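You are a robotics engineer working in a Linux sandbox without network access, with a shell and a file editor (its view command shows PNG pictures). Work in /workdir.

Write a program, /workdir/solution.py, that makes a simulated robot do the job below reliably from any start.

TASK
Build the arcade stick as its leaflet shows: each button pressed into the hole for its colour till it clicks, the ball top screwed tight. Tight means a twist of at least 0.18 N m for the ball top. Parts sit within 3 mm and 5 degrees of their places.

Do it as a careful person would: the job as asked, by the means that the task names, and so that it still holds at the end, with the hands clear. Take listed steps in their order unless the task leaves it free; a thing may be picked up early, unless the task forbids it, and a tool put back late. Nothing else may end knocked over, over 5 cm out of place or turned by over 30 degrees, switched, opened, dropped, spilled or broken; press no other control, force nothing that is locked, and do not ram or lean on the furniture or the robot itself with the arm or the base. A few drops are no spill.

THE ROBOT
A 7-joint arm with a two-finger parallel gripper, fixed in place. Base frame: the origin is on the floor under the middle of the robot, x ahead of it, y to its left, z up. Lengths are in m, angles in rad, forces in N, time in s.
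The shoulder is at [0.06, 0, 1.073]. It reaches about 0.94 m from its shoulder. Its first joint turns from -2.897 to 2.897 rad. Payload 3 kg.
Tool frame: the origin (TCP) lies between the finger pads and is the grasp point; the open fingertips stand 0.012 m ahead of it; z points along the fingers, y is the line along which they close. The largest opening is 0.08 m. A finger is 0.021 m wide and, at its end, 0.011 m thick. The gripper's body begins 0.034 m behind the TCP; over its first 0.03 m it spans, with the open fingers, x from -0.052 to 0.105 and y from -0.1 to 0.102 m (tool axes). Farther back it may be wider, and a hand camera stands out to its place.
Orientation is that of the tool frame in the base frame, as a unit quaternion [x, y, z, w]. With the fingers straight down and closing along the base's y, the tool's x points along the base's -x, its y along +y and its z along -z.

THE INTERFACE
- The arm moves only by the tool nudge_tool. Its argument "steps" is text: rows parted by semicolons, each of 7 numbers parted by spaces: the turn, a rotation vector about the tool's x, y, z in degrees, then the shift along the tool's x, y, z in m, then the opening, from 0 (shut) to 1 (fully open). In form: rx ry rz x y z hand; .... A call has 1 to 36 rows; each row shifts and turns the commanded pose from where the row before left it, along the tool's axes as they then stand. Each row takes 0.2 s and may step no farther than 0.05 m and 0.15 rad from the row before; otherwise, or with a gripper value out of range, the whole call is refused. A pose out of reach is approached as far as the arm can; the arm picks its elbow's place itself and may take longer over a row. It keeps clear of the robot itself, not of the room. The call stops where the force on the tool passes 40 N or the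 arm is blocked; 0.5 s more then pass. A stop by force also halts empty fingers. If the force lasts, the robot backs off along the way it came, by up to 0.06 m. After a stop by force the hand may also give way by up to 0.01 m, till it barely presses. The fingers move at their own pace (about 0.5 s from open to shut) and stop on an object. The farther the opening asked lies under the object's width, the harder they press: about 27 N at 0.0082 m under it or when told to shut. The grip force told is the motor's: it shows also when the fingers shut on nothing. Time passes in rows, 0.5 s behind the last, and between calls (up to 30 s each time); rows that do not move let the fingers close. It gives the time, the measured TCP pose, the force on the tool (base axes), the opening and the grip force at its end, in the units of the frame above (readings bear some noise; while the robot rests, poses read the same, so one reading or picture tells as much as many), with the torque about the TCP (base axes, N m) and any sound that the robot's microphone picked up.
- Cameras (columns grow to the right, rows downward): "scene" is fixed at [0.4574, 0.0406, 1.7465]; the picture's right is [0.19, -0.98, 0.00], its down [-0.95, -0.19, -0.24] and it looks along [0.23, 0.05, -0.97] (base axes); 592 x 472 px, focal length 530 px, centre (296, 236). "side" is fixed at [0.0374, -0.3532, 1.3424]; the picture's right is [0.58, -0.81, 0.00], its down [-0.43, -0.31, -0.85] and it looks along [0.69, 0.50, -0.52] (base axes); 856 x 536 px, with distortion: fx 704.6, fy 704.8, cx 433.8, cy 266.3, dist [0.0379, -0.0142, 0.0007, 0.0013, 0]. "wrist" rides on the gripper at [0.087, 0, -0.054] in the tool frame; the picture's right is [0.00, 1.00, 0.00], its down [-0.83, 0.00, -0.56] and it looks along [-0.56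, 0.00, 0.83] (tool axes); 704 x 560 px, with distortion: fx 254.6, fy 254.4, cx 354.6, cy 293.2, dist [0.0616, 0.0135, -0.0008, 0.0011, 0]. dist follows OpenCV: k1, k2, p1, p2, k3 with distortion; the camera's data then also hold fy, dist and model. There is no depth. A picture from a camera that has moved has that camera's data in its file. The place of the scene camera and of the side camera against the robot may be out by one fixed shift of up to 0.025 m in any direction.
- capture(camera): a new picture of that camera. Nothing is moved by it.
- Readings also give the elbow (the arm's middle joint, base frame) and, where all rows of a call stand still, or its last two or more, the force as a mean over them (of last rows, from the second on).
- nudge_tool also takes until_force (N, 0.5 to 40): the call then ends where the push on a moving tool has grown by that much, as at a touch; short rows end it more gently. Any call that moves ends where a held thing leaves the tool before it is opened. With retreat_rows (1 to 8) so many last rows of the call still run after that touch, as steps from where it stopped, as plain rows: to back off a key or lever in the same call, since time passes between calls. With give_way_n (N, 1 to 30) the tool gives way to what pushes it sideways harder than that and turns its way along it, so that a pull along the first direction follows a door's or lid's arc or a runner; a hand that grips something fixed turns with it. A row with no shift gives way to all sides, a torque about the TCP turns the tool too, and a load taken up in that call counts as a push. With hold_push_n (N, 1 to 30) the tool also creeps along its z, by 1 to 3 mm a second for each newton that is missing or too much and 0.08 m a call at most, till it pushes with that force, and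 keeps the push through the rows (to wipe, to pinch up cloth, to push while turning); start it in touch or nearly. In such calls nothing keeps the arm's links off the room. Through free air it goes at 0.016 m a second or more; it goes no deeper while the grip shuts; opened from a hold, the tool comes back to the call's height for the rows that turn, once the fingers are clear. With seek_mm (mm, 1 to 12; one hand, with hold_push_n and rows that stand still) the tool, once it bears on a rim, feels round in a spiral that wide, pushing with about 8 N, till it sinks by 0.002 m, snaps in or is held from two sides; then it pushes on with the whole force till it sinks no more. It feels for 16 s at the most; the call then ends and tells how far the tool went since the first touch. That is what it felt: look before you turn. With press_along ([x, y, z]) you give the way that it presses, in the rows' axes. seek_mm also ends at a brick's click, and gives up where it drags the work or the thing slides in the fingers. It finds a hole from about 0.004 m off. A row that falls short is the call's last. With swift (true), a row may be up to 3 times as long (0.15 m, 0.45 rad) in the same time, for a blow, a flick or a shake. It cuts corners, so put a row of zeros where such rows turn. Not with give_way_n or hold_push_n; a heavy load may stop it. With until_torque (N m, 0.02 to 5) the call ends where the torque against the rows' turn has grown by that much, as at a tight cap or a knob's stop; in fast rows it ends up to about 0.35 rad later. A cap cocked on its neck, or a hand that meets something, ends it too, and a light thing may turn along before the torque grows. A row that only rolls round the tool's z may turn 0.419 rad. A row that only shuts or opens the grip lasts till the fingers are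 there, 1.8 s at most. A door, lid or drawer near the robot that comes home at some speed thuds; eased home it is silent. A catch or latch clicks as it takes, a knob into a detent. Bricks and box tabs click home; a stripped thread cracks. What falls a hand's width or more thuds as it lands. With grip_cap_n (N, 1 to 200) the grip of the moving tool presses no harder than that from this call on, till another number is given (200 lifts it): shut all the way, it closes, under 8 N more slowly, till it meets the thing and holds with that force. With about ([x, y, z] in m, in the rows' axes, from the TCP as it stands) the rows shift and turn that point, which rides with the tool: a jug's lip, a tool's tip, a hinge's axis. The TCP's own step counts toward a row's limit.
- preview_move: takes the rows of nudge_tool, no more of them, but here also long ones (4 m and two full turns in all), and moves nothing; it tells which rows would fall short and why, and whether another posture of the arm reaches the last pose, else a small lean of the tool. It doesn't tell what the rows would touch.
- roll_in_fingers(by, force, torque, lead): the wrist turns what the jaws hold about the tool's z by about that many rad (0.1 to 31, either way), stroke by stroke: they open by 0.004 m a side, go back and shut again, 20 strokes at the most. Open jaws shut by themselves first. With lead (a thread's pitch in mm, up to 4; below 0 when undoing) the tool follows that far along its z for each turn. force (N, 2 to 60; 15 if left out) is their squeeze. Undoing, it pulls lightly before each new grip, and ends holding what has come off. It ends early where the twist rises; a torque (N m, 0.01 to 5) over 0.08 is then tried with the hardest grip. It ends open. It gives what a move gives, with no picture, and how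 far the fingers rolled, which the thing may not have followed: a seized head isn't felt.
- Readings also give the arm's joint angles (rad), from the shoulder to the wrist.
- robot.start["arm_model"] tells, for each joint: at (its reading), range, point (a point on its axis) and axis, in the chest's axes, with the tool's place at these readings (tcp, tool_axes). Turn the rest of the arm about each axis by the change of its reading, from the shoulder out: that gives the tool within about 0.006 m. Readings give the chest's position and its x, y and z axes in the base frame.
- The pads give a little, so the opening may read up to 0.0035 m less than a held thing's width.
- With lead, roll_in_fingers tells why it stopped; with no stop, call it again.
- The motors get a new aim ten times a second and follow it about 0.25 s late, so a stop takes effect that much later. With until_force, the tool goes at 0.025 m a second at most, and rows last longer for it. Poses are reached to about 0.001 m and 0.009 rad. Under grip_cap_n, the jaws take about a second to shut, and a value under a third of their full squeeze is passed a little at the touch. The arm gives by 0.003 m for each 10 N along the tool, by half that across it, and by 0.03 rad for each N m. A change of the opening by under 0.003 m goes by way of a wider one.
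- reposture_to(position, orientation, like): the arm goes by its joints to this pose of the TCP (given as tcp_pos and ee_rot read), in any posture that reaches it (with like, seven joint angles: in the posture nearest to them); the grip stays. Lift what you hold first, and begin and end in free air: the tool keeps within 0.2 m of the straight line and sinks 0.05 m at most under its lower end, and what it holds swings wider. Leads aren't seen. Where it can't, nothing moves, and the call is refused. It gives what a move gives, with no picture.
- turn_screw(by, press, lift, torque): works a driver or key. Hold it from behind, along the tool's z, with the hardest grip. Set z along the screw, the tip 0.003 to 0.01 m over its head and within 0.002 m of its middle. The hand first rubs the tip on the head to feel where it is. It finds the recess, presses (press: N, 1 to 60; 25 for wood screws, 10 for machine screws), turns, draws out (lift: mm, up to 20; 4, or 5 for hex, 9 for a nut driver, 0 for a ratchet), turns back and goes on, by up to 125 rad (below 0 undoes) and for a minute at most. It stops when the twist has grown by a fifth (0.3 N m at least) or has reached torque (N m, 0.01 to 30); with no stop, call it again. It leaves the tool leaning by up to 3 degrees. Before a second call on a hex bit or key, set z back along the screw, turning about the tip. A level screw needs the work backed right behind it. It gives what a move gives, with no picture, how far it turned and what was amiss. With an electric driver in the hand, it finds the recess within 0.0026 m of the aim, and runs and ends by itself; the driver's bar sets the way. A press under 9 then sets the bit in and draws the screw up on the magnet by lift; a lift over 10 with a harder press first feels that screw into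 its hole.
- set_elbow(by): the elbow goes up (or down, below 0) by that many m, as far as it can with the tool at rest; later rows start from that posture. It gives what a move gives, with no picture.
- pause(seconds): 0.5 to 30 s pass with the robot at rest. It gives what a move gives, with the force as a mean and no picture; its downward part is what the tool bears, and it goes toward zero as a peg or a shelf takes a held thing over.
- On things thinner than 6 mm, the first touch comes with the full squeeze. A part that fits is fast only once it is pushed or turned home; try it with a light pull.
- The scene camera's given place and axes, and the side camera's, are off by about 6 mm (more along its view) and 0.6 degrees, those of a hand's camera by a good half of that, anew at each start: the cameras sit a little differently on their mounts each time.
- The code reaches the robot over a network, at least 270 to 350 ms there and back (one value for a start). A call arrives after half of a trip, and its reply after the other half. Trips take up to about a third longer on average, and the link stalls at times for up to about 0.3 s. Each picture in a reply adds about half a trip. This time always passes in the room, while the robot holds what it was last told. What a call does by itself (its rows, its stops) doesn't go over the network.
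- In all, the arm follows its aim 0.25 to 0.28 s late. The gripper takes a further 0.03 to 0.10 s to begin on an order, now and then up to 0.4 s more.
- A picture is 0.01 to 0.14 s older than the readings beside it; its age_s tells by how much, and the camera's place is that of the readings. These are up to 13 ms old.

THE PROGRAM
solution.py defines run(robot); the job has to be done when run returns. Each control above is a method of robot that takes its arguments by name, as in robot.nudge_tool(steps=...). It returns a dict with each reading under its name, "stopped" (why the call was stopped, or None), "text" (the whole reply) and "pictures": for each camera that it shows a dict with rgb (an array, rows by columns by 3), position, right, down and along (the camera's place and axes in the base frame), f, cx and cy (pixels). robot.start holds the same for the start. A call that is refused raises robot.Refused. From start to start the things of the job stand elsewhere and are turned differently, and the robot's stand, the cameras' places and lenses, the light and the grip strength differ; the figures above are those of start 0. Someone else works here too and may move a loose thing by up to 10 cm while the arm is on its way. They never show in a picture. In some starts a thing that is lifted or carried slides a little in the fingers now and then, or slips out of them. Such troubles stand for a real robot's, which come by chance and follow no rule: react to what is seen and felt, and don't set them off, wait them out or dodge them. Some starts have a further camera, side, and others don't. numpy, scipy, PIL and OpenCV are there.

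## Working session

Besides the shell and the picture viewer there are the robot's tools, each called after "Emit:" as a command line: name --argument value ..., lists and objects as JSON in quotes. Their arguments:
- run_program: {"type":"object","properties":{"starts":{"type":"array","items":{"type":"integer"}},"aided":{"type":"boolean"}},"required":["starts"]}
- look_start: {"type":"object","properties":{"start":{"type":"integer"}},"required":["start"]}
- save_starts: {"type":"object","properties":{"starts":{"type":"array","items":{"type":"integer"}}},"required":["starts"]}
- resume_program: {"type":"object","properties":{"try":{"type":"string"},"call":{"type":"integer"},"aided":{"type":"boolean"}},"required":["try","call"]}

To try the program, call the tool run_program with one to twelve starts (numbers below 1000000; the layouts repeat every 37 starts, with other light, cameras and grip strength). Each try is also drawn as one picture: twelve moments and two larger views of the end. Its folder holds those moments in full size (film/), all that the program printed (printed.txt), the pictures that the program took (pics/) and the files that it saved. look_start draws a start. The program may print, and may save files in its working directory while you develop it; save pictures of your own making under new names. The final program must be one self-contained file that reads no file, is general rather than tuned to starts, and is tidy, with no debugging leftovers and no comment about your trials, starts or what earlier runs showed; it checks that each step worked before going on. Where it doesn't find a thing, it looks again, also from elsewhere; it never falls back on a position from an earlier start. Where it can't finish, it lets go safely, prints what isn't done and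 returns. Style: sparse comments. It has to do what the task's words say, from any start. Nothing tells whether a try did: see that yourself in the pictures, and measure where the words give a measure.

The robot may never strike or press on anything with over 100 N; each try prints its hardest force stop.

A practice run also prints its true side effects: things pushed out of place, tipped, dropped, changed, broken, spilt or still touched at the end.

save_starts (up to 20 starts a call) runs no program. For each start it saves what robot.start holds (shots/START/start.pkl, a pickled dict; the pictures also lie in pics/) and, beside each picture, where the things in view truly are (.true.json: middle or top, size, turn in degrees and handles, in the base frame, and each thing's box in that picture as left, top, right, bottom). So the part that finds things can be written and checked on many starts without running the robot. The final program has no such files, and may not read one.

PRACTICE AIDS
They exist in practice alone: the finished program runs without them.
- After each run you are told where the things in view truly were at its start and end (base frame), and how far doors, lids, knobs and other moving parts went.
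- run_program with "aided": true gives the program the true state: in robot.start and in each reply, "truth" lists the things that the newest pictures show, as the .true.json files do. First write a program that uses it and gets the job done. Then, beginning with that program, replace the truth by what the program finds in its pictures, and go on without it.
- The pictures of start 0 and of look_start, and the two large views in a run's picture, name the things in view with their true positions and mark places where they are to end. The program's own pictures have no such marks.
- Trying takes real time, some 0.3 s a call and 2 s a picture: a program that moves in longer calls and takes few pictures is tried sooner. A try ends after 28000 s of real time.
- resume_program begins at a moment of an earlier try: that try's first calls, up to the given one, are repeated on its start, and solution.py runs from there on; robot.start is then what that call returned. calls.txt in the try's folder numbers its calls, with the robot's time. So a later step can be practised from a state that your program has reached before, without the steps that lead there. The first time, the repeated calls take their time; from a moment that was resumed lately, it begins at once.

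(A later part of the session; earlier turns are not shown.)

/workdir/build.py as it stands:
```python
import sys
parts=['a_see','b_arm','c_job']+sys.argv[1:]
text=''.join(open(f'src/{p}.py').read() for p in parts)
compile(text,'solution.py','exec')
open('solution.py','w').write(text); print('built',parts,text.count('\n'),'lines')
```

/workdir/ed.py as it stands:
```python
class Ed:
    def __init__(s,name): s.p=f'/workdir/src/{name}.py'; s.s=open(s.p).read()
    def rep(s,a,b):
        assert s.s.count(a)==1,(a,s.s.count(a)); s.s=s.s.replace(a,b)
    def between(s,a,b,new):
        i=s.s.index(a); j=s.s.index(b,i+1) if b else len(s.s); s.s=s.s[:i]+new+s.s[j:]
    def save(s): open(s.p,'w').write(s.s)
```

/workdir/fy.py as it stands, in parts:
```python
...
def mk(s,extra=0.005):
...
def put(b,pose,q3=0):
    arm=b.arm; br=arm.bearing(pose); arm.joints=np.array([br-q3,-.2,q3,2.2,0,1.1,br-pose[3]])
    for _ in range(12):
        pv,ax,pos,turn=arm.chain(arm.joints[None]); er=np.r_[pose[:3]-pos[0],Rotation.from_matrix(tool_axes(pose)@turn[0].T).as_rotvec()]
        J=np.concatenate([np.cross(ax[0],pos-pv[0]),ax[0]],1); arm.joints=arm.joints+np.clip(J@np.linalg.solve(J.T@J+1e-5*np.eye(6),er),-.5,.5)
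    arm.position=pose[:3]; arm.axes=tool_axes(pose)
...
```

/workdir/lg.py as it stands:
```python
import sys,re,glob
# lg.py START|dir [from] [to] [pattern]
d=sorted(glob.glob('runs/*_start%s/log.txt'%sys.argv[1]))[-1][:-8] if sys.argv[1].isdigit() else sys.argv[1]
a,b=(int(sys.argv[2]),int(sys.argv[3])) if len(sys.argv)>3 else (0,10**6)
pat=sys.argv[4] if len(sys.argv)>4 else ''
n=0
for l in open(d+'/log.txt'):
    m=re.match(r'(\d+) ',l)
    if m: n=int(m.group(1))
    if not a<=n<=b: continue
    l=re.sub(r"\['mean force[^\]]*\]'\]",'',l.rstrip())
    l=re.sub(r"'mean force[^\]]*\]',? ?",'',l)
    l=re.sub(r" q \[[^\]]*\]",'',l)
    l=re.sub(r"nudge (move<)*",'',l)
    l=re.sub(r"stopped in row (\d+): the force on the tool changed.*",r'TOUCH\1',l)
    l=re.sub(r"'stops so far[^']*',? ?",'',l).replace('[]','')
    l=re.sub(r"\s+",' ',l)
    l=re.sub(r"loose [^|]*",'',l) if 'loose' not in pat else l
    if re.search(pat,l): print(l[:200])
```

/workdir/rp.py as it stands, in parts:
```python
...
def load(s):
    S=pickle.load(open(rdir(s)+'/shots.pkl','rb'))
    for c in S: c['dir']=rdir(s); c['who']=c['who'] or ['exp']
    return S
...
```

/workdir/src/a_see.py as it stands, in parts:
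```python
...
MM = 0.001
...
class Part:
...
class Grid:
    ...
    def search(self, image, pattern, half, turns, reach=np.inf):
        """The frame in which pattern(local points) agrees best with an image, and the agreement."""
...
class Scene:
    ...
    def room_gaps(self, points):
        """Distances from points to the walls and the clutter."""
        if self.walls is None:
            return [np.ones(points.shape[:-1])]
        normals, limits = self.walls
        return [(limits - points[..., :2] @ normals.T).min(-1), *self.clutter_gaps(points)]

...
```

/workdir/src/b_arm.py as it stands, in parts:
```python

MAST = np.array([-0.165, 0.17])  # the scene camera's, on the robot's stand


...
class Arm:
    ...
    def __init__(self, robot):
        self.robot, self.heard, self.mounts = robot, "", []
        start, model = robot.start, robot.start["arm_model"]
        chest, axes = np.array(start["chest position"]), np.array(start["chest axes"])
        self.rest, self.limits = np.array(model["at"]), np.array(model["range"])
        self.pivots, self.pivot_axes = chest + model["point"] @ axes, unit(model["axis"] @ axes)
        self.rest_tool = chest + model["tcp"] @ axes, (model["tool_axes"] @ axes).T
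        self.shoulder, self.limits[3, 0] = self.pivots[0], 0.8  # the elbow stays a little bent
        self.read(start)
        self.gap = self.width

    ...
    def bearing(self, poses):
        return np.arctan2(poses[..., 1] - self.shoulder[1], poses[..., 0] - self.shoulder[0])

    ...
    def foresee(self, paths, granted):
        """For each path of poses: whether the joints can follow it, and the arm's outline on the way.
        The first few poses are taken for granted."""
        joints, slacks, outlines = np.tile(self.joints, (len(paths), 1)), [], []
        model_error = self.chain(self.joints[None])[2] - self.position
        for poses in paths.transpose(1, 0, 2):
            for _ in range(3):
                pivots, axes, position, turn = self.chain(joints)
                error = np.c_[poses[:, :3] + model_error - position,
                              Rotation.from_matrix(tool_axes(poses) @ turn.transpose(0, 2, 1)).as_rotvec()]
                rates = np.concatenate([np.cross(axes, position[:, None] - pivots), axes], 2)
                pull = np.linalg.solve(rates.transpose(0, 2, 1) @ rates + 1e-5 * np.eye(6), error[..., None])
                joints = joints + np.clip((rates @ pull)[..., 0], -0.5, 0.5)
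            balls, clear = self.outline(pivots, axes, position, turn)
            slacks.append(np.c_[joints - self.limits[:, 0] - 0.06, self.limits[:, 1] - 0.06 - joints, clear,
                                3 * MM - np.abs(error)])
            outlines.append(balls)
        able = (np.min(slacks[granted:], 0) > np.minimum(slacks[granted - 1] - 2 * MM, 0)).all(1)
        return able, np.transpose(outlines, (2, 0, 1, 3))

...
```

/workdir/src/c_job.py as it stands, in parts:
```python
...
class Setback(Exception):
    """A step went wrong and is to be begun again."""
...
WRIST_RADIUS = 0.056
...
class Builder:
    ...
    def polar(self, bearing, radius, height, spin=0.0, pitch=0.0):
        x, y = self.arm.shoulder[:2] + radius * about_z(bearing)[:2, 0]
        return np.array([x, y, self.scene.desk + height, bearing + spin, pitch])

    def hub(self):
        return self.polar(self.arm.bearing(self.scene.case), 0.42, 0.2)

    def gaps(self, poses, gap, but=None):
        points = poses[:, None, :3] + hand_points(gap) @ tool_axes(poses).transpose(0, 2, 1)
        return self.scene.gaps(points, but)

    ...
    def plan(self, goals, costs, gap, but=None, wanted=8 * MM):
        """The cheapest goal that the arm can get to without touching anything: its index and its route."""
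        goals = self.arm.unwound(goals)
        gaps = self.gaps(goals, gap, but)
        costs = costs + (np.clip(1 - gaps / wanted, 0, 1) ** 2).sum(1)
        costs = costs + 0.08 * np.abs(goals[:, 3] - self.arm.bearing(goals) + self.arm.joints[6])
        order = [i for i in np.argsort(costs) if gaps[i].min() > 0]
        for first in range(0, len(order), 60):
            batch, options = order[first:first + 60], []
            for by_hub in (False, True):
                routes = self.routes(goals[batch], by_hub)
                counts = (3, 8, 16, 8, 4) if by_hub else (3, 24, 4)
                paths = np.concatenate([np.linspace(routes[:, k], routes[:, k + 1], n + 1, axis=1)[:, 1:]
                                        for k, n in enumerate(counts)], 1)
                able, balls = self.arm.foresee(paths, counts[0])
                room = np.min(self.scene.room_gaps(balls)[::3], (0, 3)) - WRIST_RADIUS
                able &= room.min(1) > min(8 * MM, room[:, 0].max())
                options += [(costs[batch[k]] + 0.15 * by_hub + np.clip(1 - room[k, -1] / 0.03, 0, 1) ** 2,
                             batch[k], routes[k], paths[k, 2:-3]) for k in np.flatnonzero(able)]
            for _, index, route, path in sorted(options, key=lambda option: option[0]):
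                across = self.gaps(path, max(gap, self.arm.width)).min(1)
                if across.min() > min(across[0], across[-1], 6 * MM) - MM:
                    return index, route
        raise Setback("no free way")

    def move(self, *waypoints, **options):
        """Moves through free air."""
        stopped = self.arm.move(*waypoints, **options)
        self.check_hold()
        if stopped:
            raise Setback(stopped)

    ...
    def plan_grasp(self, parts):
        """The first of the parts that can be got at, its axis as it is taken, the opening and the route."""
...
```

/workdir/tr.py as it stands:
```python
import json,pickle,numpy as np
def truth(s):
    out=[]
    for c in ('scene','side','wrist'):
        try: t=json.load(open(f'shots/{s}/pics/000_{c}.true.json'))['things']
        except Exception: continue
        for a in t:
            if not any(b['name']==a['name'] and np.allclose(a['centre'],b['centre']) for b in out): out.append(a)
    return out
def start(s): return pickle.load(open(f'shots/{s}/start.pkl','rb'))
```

```bash
cd /workdir && python - <<'E'
import re,glob
for f in sorted(glob.glob('runs/02[1-7]*/log.txt')):
    prev=None;out=[]
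    for l in open(f):
        m=re.search(r' q \[([^\]]*)\]',l)
        if not m: continue
        q=[float(x) for x in m.group(1).split()]
        who=l.split()[0]+' '+l.split()[2]
        if q[3]<1.0 or (prev and abs(q[2]-prev[2])>.5): out.append('%s q3 %.1f q4 %.1f'%(who[:26],q[2],q[3]))
        prev=q
    if out: print(f[5:-8],len(out),' | '.join(out[:9]))
E
```

```text
021_start28 8 30 move<move<travel q3 -0.0 q4 0.9 | 104 move<move<line_up q3 -0.4 q4 2.5 | 136 move<move<close_in q3 0.1 q4 0.8 | 138 move<feel<close_in q3 0.1 q4 0.7 | 139 move<feel<close_in q3 0.1 q4 0.7 | 141 move<feel<close_in q3 0.1 q4 0.6 | 142 pick<pick_upright<fit_ q3 0.1 q4 0.6 | 144 move<move<pick q3 0.1 q4 0.8
021_start91 12 32 move<move<travel q3 0.5 q4 0.8 | 34 move<recover<recover q3 0.5 q4 0.8 | 40 move<feel<close_in q3 0.7 q4 0.9 | 41 move<feel<close_in q3 0.7 q4 0.9 | 43 move<feel<close_in q3 0.7 q4 0.8 | 44 pick<pick_upright<fit_b q3 0.7 q4 0.8 | 117 move<move<close_in q3 0.5 q4 0.9 | 119 move<feel<close_in q3 0.5 q4 0.8 | 120 move<feel<close_in q3 0.5 q4 0.8
022_start10 13 37 move<move<travel q3 0.0 q4 0.8 | 96 move<move<travel q3 1.3 q4 2.4 | 98 move<move<travel q3 2.0 q4 2.2 | 102 move<move<travel q3 1.4 q4 2.4 | 104 move<move<travel q3 2.2 q4 2.5 | 105 untwist<untwist<pick q3 0.1 q4 2.6 | 251 move<move<inspect_ball q3 1.2 q4 2.6 | 252 move<move<inspect_ball q3 1.9 q4 1.9 | 266 move<move<travel q3 1.5 q4 2.3
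022_start15 93 139 move<move<close_in q3 -0.6 q4 2.1 | 141 move<move<travel q3 -1.2 q4 2.1 | 143 move<move<close_in q3 -0.6 q4 2.1 | 145 move<move<travel q3 -1.2 q4 2.1 | 147 move<move<close_in q3 -0.6 q4 2.1 | 149 move<move<travel q3 -1.2 q4 2.1 | 151 move<move<close_in q3 -0.6 q4 2.1 | 153 move<move<travel q3 -1.2 q4 2.1 | 155 move<move<close_in q3 -0.5 q4 2.1
022_start35 2 7 move<move<swing_to q3 -0.5 q4 2.4 | 9 move<move<swing_to q3 0.4 q4 2.4
022_start36 69 34 move<move<travel q3 0.2 q4 0.7 | 61 move<move<travel q3 -0.3 q4 1.8 | 67 move<move<travel q3 0.5 q4 1.8 | 125 move<move<close_in q3 -0.4 q4 1.7 | 153 move<move<close_in q3 -0.3 q4 1.7 | 155 move<move<travel q3 -0.9 q4 2.0 | 157 move<move<close_in q3 -0.3 q4 1.7 | 159 move<move<travel q3 -0.9 q4 2.0 | 161 move<move<close_in q3 -0.3 q4 1.7
025_start10 47 129 move<move<close_in q3 0.3 q4 1.2 | 137 move<move<line_up q3 -0.4 q4 2.7 | 192 move<move<close_in q3 0.1 q4 0.9 | 194 move<feel<close_in q3 0.1 q4 0.8 | 195 move<feel<close_in q3 0.1 q4 0.7 | 197 move<feel<close_in q3 0.1 q4 0.6 | 198 pick<pick_upright<brin q3 0.1 q4 0.6 | 199 move<move<pick q3 0.2 q4 0.9 | 200 move<move<line_up q3 -0.6 q4 2.6
025_start15 1 132 move<move<travel q3 -0.3 q4 2.7
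025_start35 10 144 move<move<close_in q3 0.5 q4 1.7 | 152 move<move<line_up q3 1.6 q4 2.7 | 163 move<rise<recover q3 1.9 q4 2.8 | 174 untwist<untwist<pick q3 0.1 q4 2.5 | 200 move<move<travel q3 0.4 q4 1.7 | 226 move<feel<close_in q3 0.5 q4 0.9 | 227 pick<pick_upright<brin q3 0.5 q4 0.9 | 229 move<move<line_up q3 1.7 q4 2.8 | 240 move<move<travel q3 2.2 q4 2.5
025_start36 6 34 move<move<travel q3 0.2 q4 0.7 | 217 move<move<close_in q3 0.3 q4 1.7 | 225 move<move<line_up q3 -1.6 q4 2.9 | 236 move<move<travel q3 -2.3 q4 2.5 | 237 untwist<untwist<pick q3 0.1 q4 2.6 | 348 move<move<set_down q3 -0.5 q4 2.1
026_start35 1 70 move<move<set_down q3 0.0 q4 1.9
027_start15 9 232 move<move<line_up q3 1.6 q4 2.7 | 243 move<move<travel q3 2.5 q4 2.5 | 244 untwist<untwist<pick q3 0.2 q4 2.6 | 305 move<move<inspect_ball q3 0.8 q4 2.5 | 310 move<move<close_in q3 1.3 q4 1.9 | 315 move<move<travel q3 2.0 q4 2.6 | 318 move<move<close_in q3 1.4 q4 2.0 | 337 move<move<travel q3 1.9 q4 2.5 | 338 untwist<untwist<pick q3 0.2 q4 2.6
027_start28 9 30 move<move<travel q3 -0.1 q4 0.9 | 101 move<move<line_up q3 -0.4 q4 2.5 | 131 move<move<close_in q3 0.1 q4 0.8 | 133 move<feel<close_in q3 0.1 q4 0.7 | 134 move<feel<close_in q3 0.1 q4 0.7 | 136 move<feel<close_in q3 0.1 q4 0.6 | 137 pick<pick_upright<brin q3 0.1 q4 0.6 | 138 move<move<pick q3 0.1 q4 0.8 | 265 tighten<fit<build q3 -0.4 q4 2.8
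027_start31 8 3 move<move<calibrate q3 -1.0 q4 2.5 | 7 move<move<calibrate q3 -1.9 q4 2.2 | 39 untwist<untwist<pick q3 0.1 q4 2.5 | 140 move<move<travel q3 0.6 q4 2.6 | 221 move<move<travel q3 -0.5 q4 2.8 | 223 move<move<travel q3 0.1 q4 2.6 | 245 move<move<travel q3 0.4 q4 2.2 | 251 move<move<travel q3 -0.4 q4 2.1
027_start35 17 30 move<move<travel q3 0.3 q4 0.6 | 32 move<rise<recover q3 0.3 q4 0.6 | 34 move<rise<recover q3 0.3 q4 0.4 | 36 move<rise<recover q3 0.3 q4 0.5 | 38 move<rise<recover q3 0.3 q4 0.5 | 150 move<move<close_in q3 0.4 q4 1.7 | 158 move<move<line_up q3 1.7 q4 2.7 | 165 move<move<press_home q3 2.2 q4 2.8 | 180 untwist<untwist<pick q3 0.1 q4 2.5
027_start6 3 161 move<move<line_up q3 -0.2 q4 2.8 | 204 move<move<travel q3 -0.2 q4 0.9 | 216 move<move<travel q3 0.0 q4 2.2
027_start94 7 80 move<move<close_in q3 1.8 q4 2.8 | 82 move<feel<close_in q3 1.2 q4 2.8 | 85 move<move<close_in q3 2.2 q4 2.9 | 101 move<move<close_in q3 2.2 q4 2.9 | 116 move<move<travel q3 1.4 q4 2.5 | 118 move<move<travel q3 2.3 q4 2.5 | 119 untwist<untwist<pick q3 0.2 q4 2.6
```

```bash
cd /workdir && python lg.py 35 26 48 | cut -c1-260 | head -40; grep -n "^3[0-9] " runs/027_start35/log.txt | cut -c1-300 | head -14; grep -n "^3[0-4] " runs/021_start91/log.txt | cut -c1-300 | head -8
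```

```text
26 travel t74 rows 14 [674.7 41.1 961.5] F [-0.4, -1.0, 0.3] Mz -0.01 w80.1 
27 LOOK #12 ['view_from_above', 'tour'] cpu26
 case False [ 450.1 -135.9 794.1] [0.1 0.1] 
 plan [ 675.3 -184.3 960.5] spin 0 pitch 0 legs 4 gaps [99 99 99 99 99 99 99 99 99 99]
28 travel t82 rows 11 [ 675.7 -184.5 959.8] F [-0.3, -0.2, 0.3] Mz 0.01 w80.1 
29 LOOK #13 ['view_from_above', 'tour'] cpu31
 case False [ 450.1 -135.9 794.1] [0.1 0.1] 
 plan [861.6 -17.6 960.5] spin 60 pitch 0 legs 4 gaps [31 99 99 84 99 99 99 99 99 99]
30 travel t93 rows 15 [860.7 -18.3 961.3] F [0.8, -0.2, 0.0] Mz 0.02 w80.1 
31 LOOK #14 ['view_from_above', 'tour'] cpu37
 case False [ 450.1 -135.9 794.1] [0.1 0.1] 
 NOPLAN [603.9 178.1 960.5] [185.7 612.4 680.2 540.3 207. 205.2 999. 311. 381.7 379.3] free 103
 NOPLAN [427.3 6.5 960.5] [438.6 394.7 499. 541.3 207. 257.9 999. 196. 238.2 374.6] free 150
 NOPLAN [595.6 -27.2 767. ] [266.8 339.4 387.3 243.7 13.5 30.7 999. 19.9 78.8 55.1] free 134
 NOPLAN [595.6 -27.2 767. ] [266.8 339.6 387.3 243.6 13.5 30.3 999. 20. 78.7 54.9] free 134
 NOPLAN [595.6 -27.2 940.5] [346.4 474.3 473.3 398.7 187. 175.1 999. 189.4 212.7 243.9] free 150
 NOPLAN [595.6 -27.2 767. ] [266.8 339.4 387.3 243.7 13.5 30.7 999. 19.9 78.8 55.1] free 134
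 NOPLAN [595.6 -27.2 767. ] [266.8 339.6 387.3 243.6 13.5 30.3 999. 20. 78.7 54.9] free 134
 NOPLAN [592.7 -24.3 780.8] [253.7 331.4 373.9 248.3 28. 31.7 999. 25.3 65. 58.9] free 319
32 rise<recover t121 rows 3 [860.7 -18.3 961.1] F [-0.6, 0.1, -0.5] Mz -0.02 w80.1 
33 LOOK #15 ['recover', 'fit'] cpu63
 case False [ 450.1 -135.9 794.1] [0.1 0.1] 
 NOPLAN [ 450.1 -135.9 980.5] [493.3 337.8 377.9 436.7 227. 296. 999. 172.4 232. 359.9] free 150
 NOPLAN [ 450.1 -135.9 1100.5] [493.3 417.7 419.3 488.3 347. 387.6 999. 292.4 317.3 442.5] free 150
 NOPLAN [ 518.5 -162.4 930.5] [444.8 339.4 329.8 355.4 177. 233.2 999. 135.4 209.4 298. ] free 150
 NOPLAN [ 518.5 -162.4 930.5] [444.8 339.4 329.8 355.4 177. 233.2 999. 135.4 209.4 298. ] free 150
 NOPLAN [ 518.5 -162.4 930.5] [444.8 339.4 329.8 355.4 177. 233.2 999. 135.4 209.4 298. ] free 150
 NOPLAN [595.6 -27.2 767. ] [266.8 339.4 387.3 243.7 13.5 30.7 999. 19.9 78.8 55.1] free 134
 NOPLAN [595.6 -27.2 767. ] [266.8 339.6 387.3 243.6 13.5 30.3 999. 20. 78.7 54.9] free 134
 NOPLAN [595.6 -27.2 940.5] [346.4 474.3 473.3 398.7 187. 175.1 999. 189.4 212.7 243.9] free 150
 NOPLAN [595.6 -27.2 767. ] [266.8 339.4 387.3 243.7 13.5 30.7 999. 19.9 78.8 55.1] free 134
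 NOPLAN [595.6 -27.2 767. ] [266.8 339.6 387.3 243.6 13.5 30.3 999. 20. 78.7 54.9] free 134
 NOPLAN [592.7 -24.3 780.8] [253.7 331.4 373.9 248.3 28. 31.7 999. 25.3 65. 58.9] free 319
34 rise<recover t149 rows 3 [860.3 -18.1 961.5] F [0.3, 1.0, 0.0] Mz -0.03 w80.1 
35 LOOK #16 ['recover', 'fit'] cpu89
 case False [ 450.1 -135.9 794.1] [0.1 0.1] 
 NOPLAN [ 450.1 -135.9 980.5] [493.3 337.8 377.9 436.7 227. 296. 999. 172.4 232. 359.9] free 150
 NOPLAN [ 450.1 -135.9 1100.5] [493.3 417.7 419.3 488.3 347. 387.6 999. 292.4 317.3 442.5] free 150
 NOPLAN [ 518.5 -162.4 930.5] [444.8 339.4 329.8 355.4 177. 233.2 999. 135.4 209.4 298. ] free 150
 NOPLAN [ 518.5 -162.4 930.5] [444.8 339.4 329.8 355.4 177. 233.2 999. 135.4 209.4 298. ] free 150
35:30 nudge move<move<travel t93 rows 15 [860.7 -18.3 961.3] F [0.8, -0.2, 0.0] Mz 0.02 w80.1 q [-0.1  1.1  0.3  0.6 -0.3  1.5 -1. ] ['mean force: [0.07, -0.25, 0.2]'] 
36:31 LOOK #14 ['view_from_above', 'tour'] cpu37 
46:32 nudge move<rise<recover t121 rows 3 [860.7 -18.3 961.1] F [-0.6, 0.1, -0.5] Mz -0.02 w80.1 q [-0.1  1.1  0.3  0.6 -0.3  1.5 -1. ] ['mean force: [0.07, -0.4, -0.02]'] 
47:33 LOOK #15 ['recover', 'fit'] cpu63 
60:34 nudge move<rise<recover t149 rows 3 [860.3 -18.1 961.5] F [0.3, 1.0, 0.0] Mz -0.03 w80.1 q [-0.1  1.2  0.3  0.4 -0.3  1.5 -1. ] ['mean force: [-0.4, -0.33, 0.26]'] 
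61:35 LOOK #16 ['recover', 'fit'] cpu89 
74:36 nudge move<rise<recover t181 rows 3 [861.  -18.2 961.6] F [0.6, 0.3, -0.5] Mz 0.05 w80.1 q [-0.1  1.2  0.3  0.5 -0.3  1.5 -1. ] ['mean force: [0.13, -0.24, -0.02]'] 
75:37 LOOK #17 ['recover', 'fit'] cpu119 
88:38 nudge move<rise<recover t213 rows 3 [861.  -18.1 961.5] F [0.3, -0.2, 0.3] Mz -0.03 w80.1 q [-0.1  1.2  0.3  0.5 -0.3  1.5 -1. ] ['mean force: [0.17, 0.28, 0.06]'] 
89:39 LOOK #18 ['recover', 'fit'] cpu149 
35:30 nudge move<move<travel t110 rows 13 [346.1 355.  961.1] F [-1.0, 0.2, 0.3] Mz -0.02 w80.1 q [ 0.2 -0.1  0.7  2.5  0.1  0.7 -0.1] ['mean force: [-0.3, -0.23, -0.35]'] 
36:31 LOOK #14 ['view_from_above', 'tour'] cpu52 
39:32 nudge move<move<travel t119 rows 15 [515.  650.5 957.9] F [-0.2, 0.3, -0.1] Mz 0.01 w80.1 q [ 0.7  1.1  0.5  0.8 -0.4  1.4  0.1] ['mean force: [0.16, -0.31, 0.29]'] 
40:33 LOOK #15 ['view_from_above', 'tour'] cpu57 
45:34 nudge move<recover<recover t128 rows 3 [514.3 650.8 959.1] F [-0.1, 0.2, -0.3] Mz 0.03 w80.1 q [ 0.7  1.1  0.5  0.8 -0.4  1.4  0.1] ['mean force: [-0.05, -0.1, -0.03]'] 
```

```bash
cd /workdir && python - <<'E'
from ed import Ed
e=Ed('b_arm')
e.rep("MAST = np.array([-0.165, 0.17])  # the scene camera's, on the robot's stand","MAST = np.array([-0.165, 0.17])  # the scene camera's, on the robot's stand\nSTRAIGHT = 0.47  # the elbow's angle at full stretch")
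e.rep("self.shoulder, self.limits[3, 0] = self.pivots[0], 0.8  # the elbow stays a little bent","self.shoulder, self.limits[3, 0] = self.pivots[0], STRAIGHT")
e.rep('''For each path of poses: whether the joints can follow it, and the arm's outline on the way.
        The first few poses are taken for granted."""''','''For each path of poses: whether the joints can follow it, the arm's outline on the way and the elbow's bend
        at its end. The first few poses are taken for granted."""''')
e.rep('''                joints = joints + np.clip((rates @ pull)[..., 0], -0.5, 0.5)
''','''                joints = joints + np.clip((rates @ pull)[..., 0], -0.5, 0.5)
                joints[:, 3] = np.maximum(joints[:, 3], STRAIGHT + 0.05)
''')
e.rep("return able, np.transpose(outlines, (2, 0, 1, 3))","return able, np.transpose(outlines, (2, 0, 1, 3)), joints[:, 3] - STRAIGHT")
e.save()
e=Ed('c_job')
e.between("        order = [i for i in np.argsort(costs) if gaps[i].min() > 0]","    def move(self, *waypoints, **options):",'''        order, least, best = [i for i in np.argsort(costs) if gaps[i].min() > 0], np.inf, None
        while order and least > costs[order[0]] + 0.4:
            batch, order, options = order[:60], order[60:], []
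            for by_hub in (False, True):
                routes = self.routes(goals[batch], by_hub)
                counts = (3, 8, 16, 8, 4) if by_hub else (3, 24, 4)
                paths = np.concatenate([np.linspace(routes[:, k], routes[:, k + 1], n + 1, axis=1)[:, 1:]
                                        for k, n in enumerate(counts)], 1)
                able, balls, bend = self.arm.foresee(paths, counts[0])
                room = np.min(self.scene.room_gaps(balls)[::3], (0, 3)) - WRIST_RADIUS
                able &= room.min(1) > min(8 * MM, room[:, 0].max())
                strain = 0.15 * by_hub + np.clip(1 - room[:, -1] / 0.03, 0, 1) ** 2 + 2 * np.clip(1 - bend / 0.5, 0, 1) ** 2
                options += [(costs[batch[k]] + strain[k], batch[k], routes[k], paths[k, 2:-3]) for k in np.flatnonzero(able)]
            for cost, index, route, path in sorted(options, key=lambda option: option[0]):
                if cost < least:
                    across = self.gaps(path, max(gap, self.arm.width)).min(1)
                    if across.min() > min(across[0], across[-1], 6 * MM) - MM:
                        least, best = cost, (index, route)
        if best is None:
            raise Setback("no free way")
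        return best

''')
e.save()
E
sed -n '/def plan(self/,/def move/p' src/c_job.py | tail -8
cat > fr.py <<'E'
from fy import *
b=mk(94); sc=b.scene; arm=b.arm
sc.loose=[]
for r in (.75,.8,.83,.85,.87,.88,.89,.90):
    put(b,b.hub()); g=b.polar(arm.bearing(b.hub())+.25,r,0.013)
    p=Part('teal',g[:3]); p.confirmed=True; sc.loose=[p]
    t=time.time(); res=b.plan_grasp([p])
    if res:
        rt=res[3]; put(b,rt[-2]); put(b,rt[-1]); print(r,'spin %.0f pitch %.0f q4 %.2f'%(np.degrees(rt[-1][3]-arm.bearing(g)),np.degrees(rt[-1][4]),arm.joints[3]),'%.1fs'%(time.time()-t))
    else: print(r,None,'%.1fs'%(time.time()-t), b.scene.gaps(g[None,None,:3])*1000)
E
python fr.py
```

```text
                    across = self.gaps(path, max(gap, self.arm.width)).min(1)
                    if across.min() > min(across[0], across[-1], 6 * MM) - MM:
                        least, best = cost, (index, route)
        if best is None:
            raise Setback("no free way")
        return best

    def move(self, *waypoints, **options):
0.75 spin -14 pitch 0 q4 1.22 1.7s
0.8 spin -39 pitch -10 q4 1.03 1.8s
0.83 None 1.7s [[206.6 464.2 376.1 -12.7  12.  -14.5 999.  196.4 298.4 118.1]]
0.85 None 1.5s [[196.1 478.1 383.3 -28.   12.  -14.5 999.  214.9 316.2 135.1]]
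0.87 None 1.5s [[185.6 491.9 390.4 -42.3  12.  -14.5 999.  233.7 334.2 152.2]]
0.88 None 1.5s [[180.4 498.8 394.  -48.8  12.  -14.5 999.  243.2 343.3 160.7]]
0.89 None 1.4s [[175.1 505.7 397.9 -56.6  12.  -14.5 999.  252.7 352.5 169.2]]
0.9 None 1.6s [[169.9 512.7 403.1 -65.4  12.  -14.5 999.  262.2 361.6 177.7]]
```

```bash
cd /workdir && sed -i 's/b=mk(94)/b=mk(10)/; s/g=b.polar(arm.bearing(b.hub())+.25,r,0.013)/g=b.polar(BR,r,0.013)/; s/^sc.loose=\[\]/BR=arm.bearing(max((p.centre for p in sc.loose),key=lambda c:distance(c,arm.shoulder)))/' fr.py && python fr.py
```

```text
0.75 spin 44 pitch 0 q4 1.22 1.3s
0.8 spin -31 pitch -5 q4 0.87 1.1s
0.83 spin -39 pitch -20 q4 0.88 1.1s
0.85 spin -8 pitch -25 q4 0.92 1.1s
0.87 spin -8 pitch -30 q4 0.76 2.2s
0.88 spin 171 pitch 40 q4 0.78 2.8s
0.89 spin 179 pitch 45 q4 0.64 2.7s
0.9 None 4.3s [[129.1 531.5 464.6  37.7  12.  -14.5 999.  246.1 359.   66.7]]
```

```bash
cd /workdir && python build.py dbg
```

```text
built ['a_see', 'b_arm', 'c_job', 'dbg'] 1776 lines
```

Emit:
run_program --starts '[6,31,208,229]' --aided true

```text
start 6: the program ran to its end; ended at 1572 s after 411 calls; force stops 0; side effects: none; picture: runs/030_start6/film.png
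truly, at the start (base frame, m): arcade stick case middle [0.391, 0.272, 0.786], turned -89.0 degrees; shaft sleeve middle [0.43, 0.547, 0.754], turned -110.0 degrees; dust washer middle [0.541, 0.498, 0.763], turned -90.0 degrees; arcade button middle [0.32, 0.479, 0.753], turned 65.0 degrees; arcade button middle [0.393, 0.673, 0.753], turned -56.0 degrees; arcade button middle [0.627, 0.444, 0.753], turned -134.0 degrees; arcade button middle [0.455, 0.615, 0.753], turned 71.0 degrees; arcade button middle [0.369, 0.583, 0.753], turned 70.0 degrees; arcade button middle [0.653, 0.609, 0.753], turned -13.0 degrees; arcade button middle [0.428, 0.49, 0.753], turned -91.0 degrees; arcade button middle [0.59, 0.241, 0.753], turned -18.0 degrees; small start button middle [0.655, 0.315, 0.753], turned -160.0 degrees; ball top middle [0.568, 0.645, 0.756], turned -73.0 degrees
truly, at the end (base frame, m): arcade stick case middle [0.39, 0.271, 0.786], turned -89.0 degrees; shaft sleeve middle [0.381, 0.356, 0.808], turned -110.0 degrees; dust washer middle [0.381, 0.356, 0.795], turned -89.0 degrees; arcade button middle [0.373, 0.206, 0.789], turned -62.0 degrees; arcade button middle [0.368, 0.17, 0.789], turned -26.0 degrees; arcade button middle [0.412, 0.2, 0.789], turned -164.0 degrees; arcade button middle [0.407, 0.164, 0.789], turned 72.0 degrees; arcade button middle [0.357, 0.276, 0.789], turned -20.0 degrees; arcade button middle [0.372, 0.242, 0.789], turned -64.0 degrees; arcade button middle [0.396, 0.269, 0.789], turned -90.0 degrees; arcade button middle [0.411, 0.236, 0.789], turned 4.0 degrees; small start button middle [0.456, 0.305, 0.789], turned -160.0 degrees; ball top middle [0.38, 0.356, 0.838], turned -74.0 degrees; peg stand middle [0.541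, 0.503, 0.753], turned -90.0 degrees; thumb nut middle [0.325, 0.02, 0.762], turned -90.0 degrees; memory stick middle [0.448, 0.019, 0.769], turned -90.0 degrees
again@375: the part cannot be stood up
The arcade stick is built.
calls 411 pics 106 simt 1571.8 cpu 354

start 31: the program ran to its end; ended at 1239 s after 305 calls; force stops 2, the hardest at 40 N; side effects: none; picture: runs/030_start31/film.png
truly, at the start (base frame, m): arcade stick case middle [0.332, 0.299, 0.786], turned -46.0 degrees; shaft sleeve middle [0.168, 0.482, 0.754], turned -172.0 degrees; dust washer middle [0.263, 0.591, 0.763], turned -49.0 degrees; arcade button middle [0.081, 0.528, 0.753], turned 127.0 degrees; arcade button middle [0.203, 0.439, 0.753], turned -104.0 degrees; arcade button middle [0.154, 0.569, 0.753], turned 67.0 degrees; arcade button middle [0.068, 0.673, 0.753], turned -179.0 degrees; arcade button middle [0.259, 0.706, 0.753], turned -2.0 degrees; arcade button middle [0.09, 0.356, 0.753], turned -95.0 degrees; arcade button middle [0.249, 0.499, 0.753], turned 126.0 degrees; arcade button middle [0.155, 0.407, 0.753], turned -131.0 degrees; small start button middle [0.019, 0.583, 0.753], turned 91.0 degrees; ball top middle [0.12, 0.633, 0.756], turned -44.0 degrees
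truly, at the end (base frame, m): arcade stick case middle [0.33, 0.298, 0.786], turned -45.0 degrees; shaft sleeve middle [0.264, 0.352, 0.808], turned -167.0 degrees; dust washer middle [0.264, 0.351, 0.795], turned -47.0 degrees; arcade button middle [0.362, 0.239, 0.789], turned 128.0 degrees; arcade button middle [0.369, 0.287, 0.789], turned -102.0 degrees; arcade button middle [0.394, 0.262, 0.789], turned 67.0 degrees; arcade button middle [0.336, 0.264, 0.789], turned 145.0 degrees; arcade button middle [0.303, 0.278, 0.789], turned 0.0 degrees; arcade button middle [0.416, 0.232, 0.789], turned -94.0 degrees; arcade button middle [0.335, 0.301, 0.789], turned 128.0 degrees; arcade button middle [0.383, 0.209, 0.789], turned -129.0 degrees; small start button middle [0.353, 0.367, 0.789], turned 31.0 degrees; ball top middle [0.264, 0.352, 0.838], turned -19.0 degrees; peg stand middle [0.26, 0.595, 0.753], turned -49.0 degrees; memory stick middle [0.516, 0.189, 0.769], turned -45.0 degrees; thumb nut middle [0.428, 0.103, 0.762], turned -45.0 degrees
again@44: the fingers missed the part
The arcade stick is built.
calls 305 pics 81 simt 1238.3 cpu 267

start 208: the program ran to its end; ended at 19 s after 6 calls; force stops 0; side effects: none; picture: runs/030_start208/film.png
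truly, at the start (base frame, m): arcade stick case middle [0.422, 0.307, 0.786], turned -47.0 degrees; shaft sleeve middle [0.178, 0.69, 0.754], turned -127.0 degrees; dust washer middle [0.334, 0.596, 0.763], turned -48.0 degrees; arcade button middle [0.239, 0.419, 0.753], turned 47.0 degrees; arcade button middle [0.079, 0.533, 0.753], turned 162.0 degrees; arcade button middle [0.505, 0.483, 0.753], turned 27.0 degrees; arcade button middle [0.208, 0.557, 0.753], turned -67.0 degrees; arcade button middle [0.103, 0.442, 0.753], turned -51.0 degrees; arcade button middle [0.407, 0.627, 0.753], turned -85.0 degrees; arcade button middle [0.283, 0.769, 0.753], turned -157.0 degrees; arcade button middle [0.184, 0.47, 0.753], turned -103.0 degrees; small start button middle [0.302, 0.494, 0.753], turned -79.0 degrees; ball top middle [0.139, 0.578, 0.756], turned 169.0 degrees
truly, at the end (base frame, m): arcade stick case middle [0.422, 0.307, 0.786], turned -47.0 degrees; shaft sleeve middle [0.178, 0.69, 0.754], turned -127.0 degrees; dust washer middle [0.334, 0.596, 0.763], turned -48.0 degrees; arcade button middle [0.239, 0.419, 0.753], turned 47.0 degrees; arcade button middle [0.079, 0.533, 0.753], turned 162.0 degrees; arcade button middle [0.505, 0.483, 0.753], turned 27.0 degrees; arcade button middle [0.208, 0.557, 0.753], turned -67.0 degrees; arcade button middle [0.103, 0.442, 0.753], turned -51.0 degrees; arcade button middle [0.407, 0.627, 0.753], turned -85.0 degrees; arcade button middle [0.283, 0.769, 0.753], turned -157.0 degrees; arcade button middle [0.184, 0.47, 0.753], turned -103.0 degrees; small start button middle [0.302, 0.494, 0.753], turned -79.0 degrees; ball top middle [0.139, 0.578, 0.756], turned 169.0 degrees
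Stopped: row 1 steps farther than a row can; nothing moved.
Not done: start button, teal button, orange button, purple button, yellow button, purple button, yellow button, teal button, orange button, sleeve, washer, ball
^^^^^
  File "solution.py", line 927, in follow
    stopped = self.nudge(rows + [[0] * 6] * 2, **options)
  File "solution.py", line 934, in nudge
    return self.read(self.robot.nudge_tool(steps=steps, **options))
                     ~~~~~~~~~~~~~~~~~~~~~^^^^^^^^^^^^^^^^^^^^^^^^
  File "solution.py", line 1707, in call
    r = f(**k); s.n += 1
    return self._answer()
           ~~~~~~~~~~~~^^
Refused: row 1 steps farther than a row can; nothing moved

calls 4 pics 1 simt 15.8 cpu 3

start 229: the program ran to its end; ended at 7163 s after 1427 calls; force stops 0; side effects: none; picture: runs/030_start229/film.png
truly, at the start (base frame, m): arcade stick case middle [0.385, 0.361, 0.786], turned -48.0 degrees; shaft sleeve middle [0.437, 0.583, 0.754], turned -78.0 degrees; dust washer middle [0.342, 0.674, 0.763], turned -45.0 degrees; arcade button middle [0.091, 0.582, 0.753], turned -20.0 degrees; arcade button middle [0.306, 0.574, 0.753], turned -21.0 degrees; arcade button middle [0.315, 0.834, 0.753], turned 132.0 degrees; arcade button middle [0.222, 0.522, 0.753], turned 37.0 degrees; arcade button middle [0.174, 0.726, 0.753], turned -92.0 degrees; arcade button middle [0.413, 0.7, 0.753], turned -8.0 degrees; arcade button middle [0.257, 0.646, 0.753], turned 144.0 degrees; arcade button middle [0.491, 0.533, 0.753], turned 104.0 degrees; small start button middle [0.118, 0.535, 0.753], turned 40.0 degrees; ball top middle [0.195, 0.59, 0.756], turned 110.0 degrees
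truly, at the end (base frame, m): arcade stick case middle [0.385, 0.36, 0.786], turned -47.0 degrees; shaft sleeve middle [0.464, 0.518, 0.747], turned 32.0 degrees; dust washer middle [0.342, 0.674, 0.763], turned -45.0 degrees; arcade button middle [0.091, 0.582, 0.753], turned -20.0 degrees; arcade button middle [0.257, 0.547, 0.753], turned -20.0 degrees; arcade button middle [0.312, 0.84, 0.753], turned 148.0 degrees; arcade button middle [0.468, 0.29, 0.789], turned 37.0 degrees; arcade button middle [0.448, 0.321, 0.789], turned -91.0 degrees; arcade button middle [0.517, 0.542, 0.753], turned -8.0 degrees; arcade button middle [0.391, 0.363, 0.789], turned 145.0 degrees; arcade button middle [0.424, 0.347, 0.789], turned 25.0 degrees; small start button middle [0.412, 0.428, 0.789], turned 40.0 degrees; ball top middle [0.167, 0.518, 0.757], turned 168.0 degrees; peg stand middle [0.338, 0.677, 0.753], turned -45.0 degrees; leaflet middle [0.586, 0.727, 0.873], turned -44.0 degrees
again@144: the fingers missed the part
again@410: the part does not stay in place
again@670: the part does not stay in place
again@922: the part does not stay in place
again@1174: the part does not stay in place
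again@1426: the part does not stay in place
Stopped: too many setbacks for practice.
Not done: purple button, yellow button, teal button, orange button, sleeve, washer, ball
calls 1427 pics 303 simt 7162.8 cpu 3268
```

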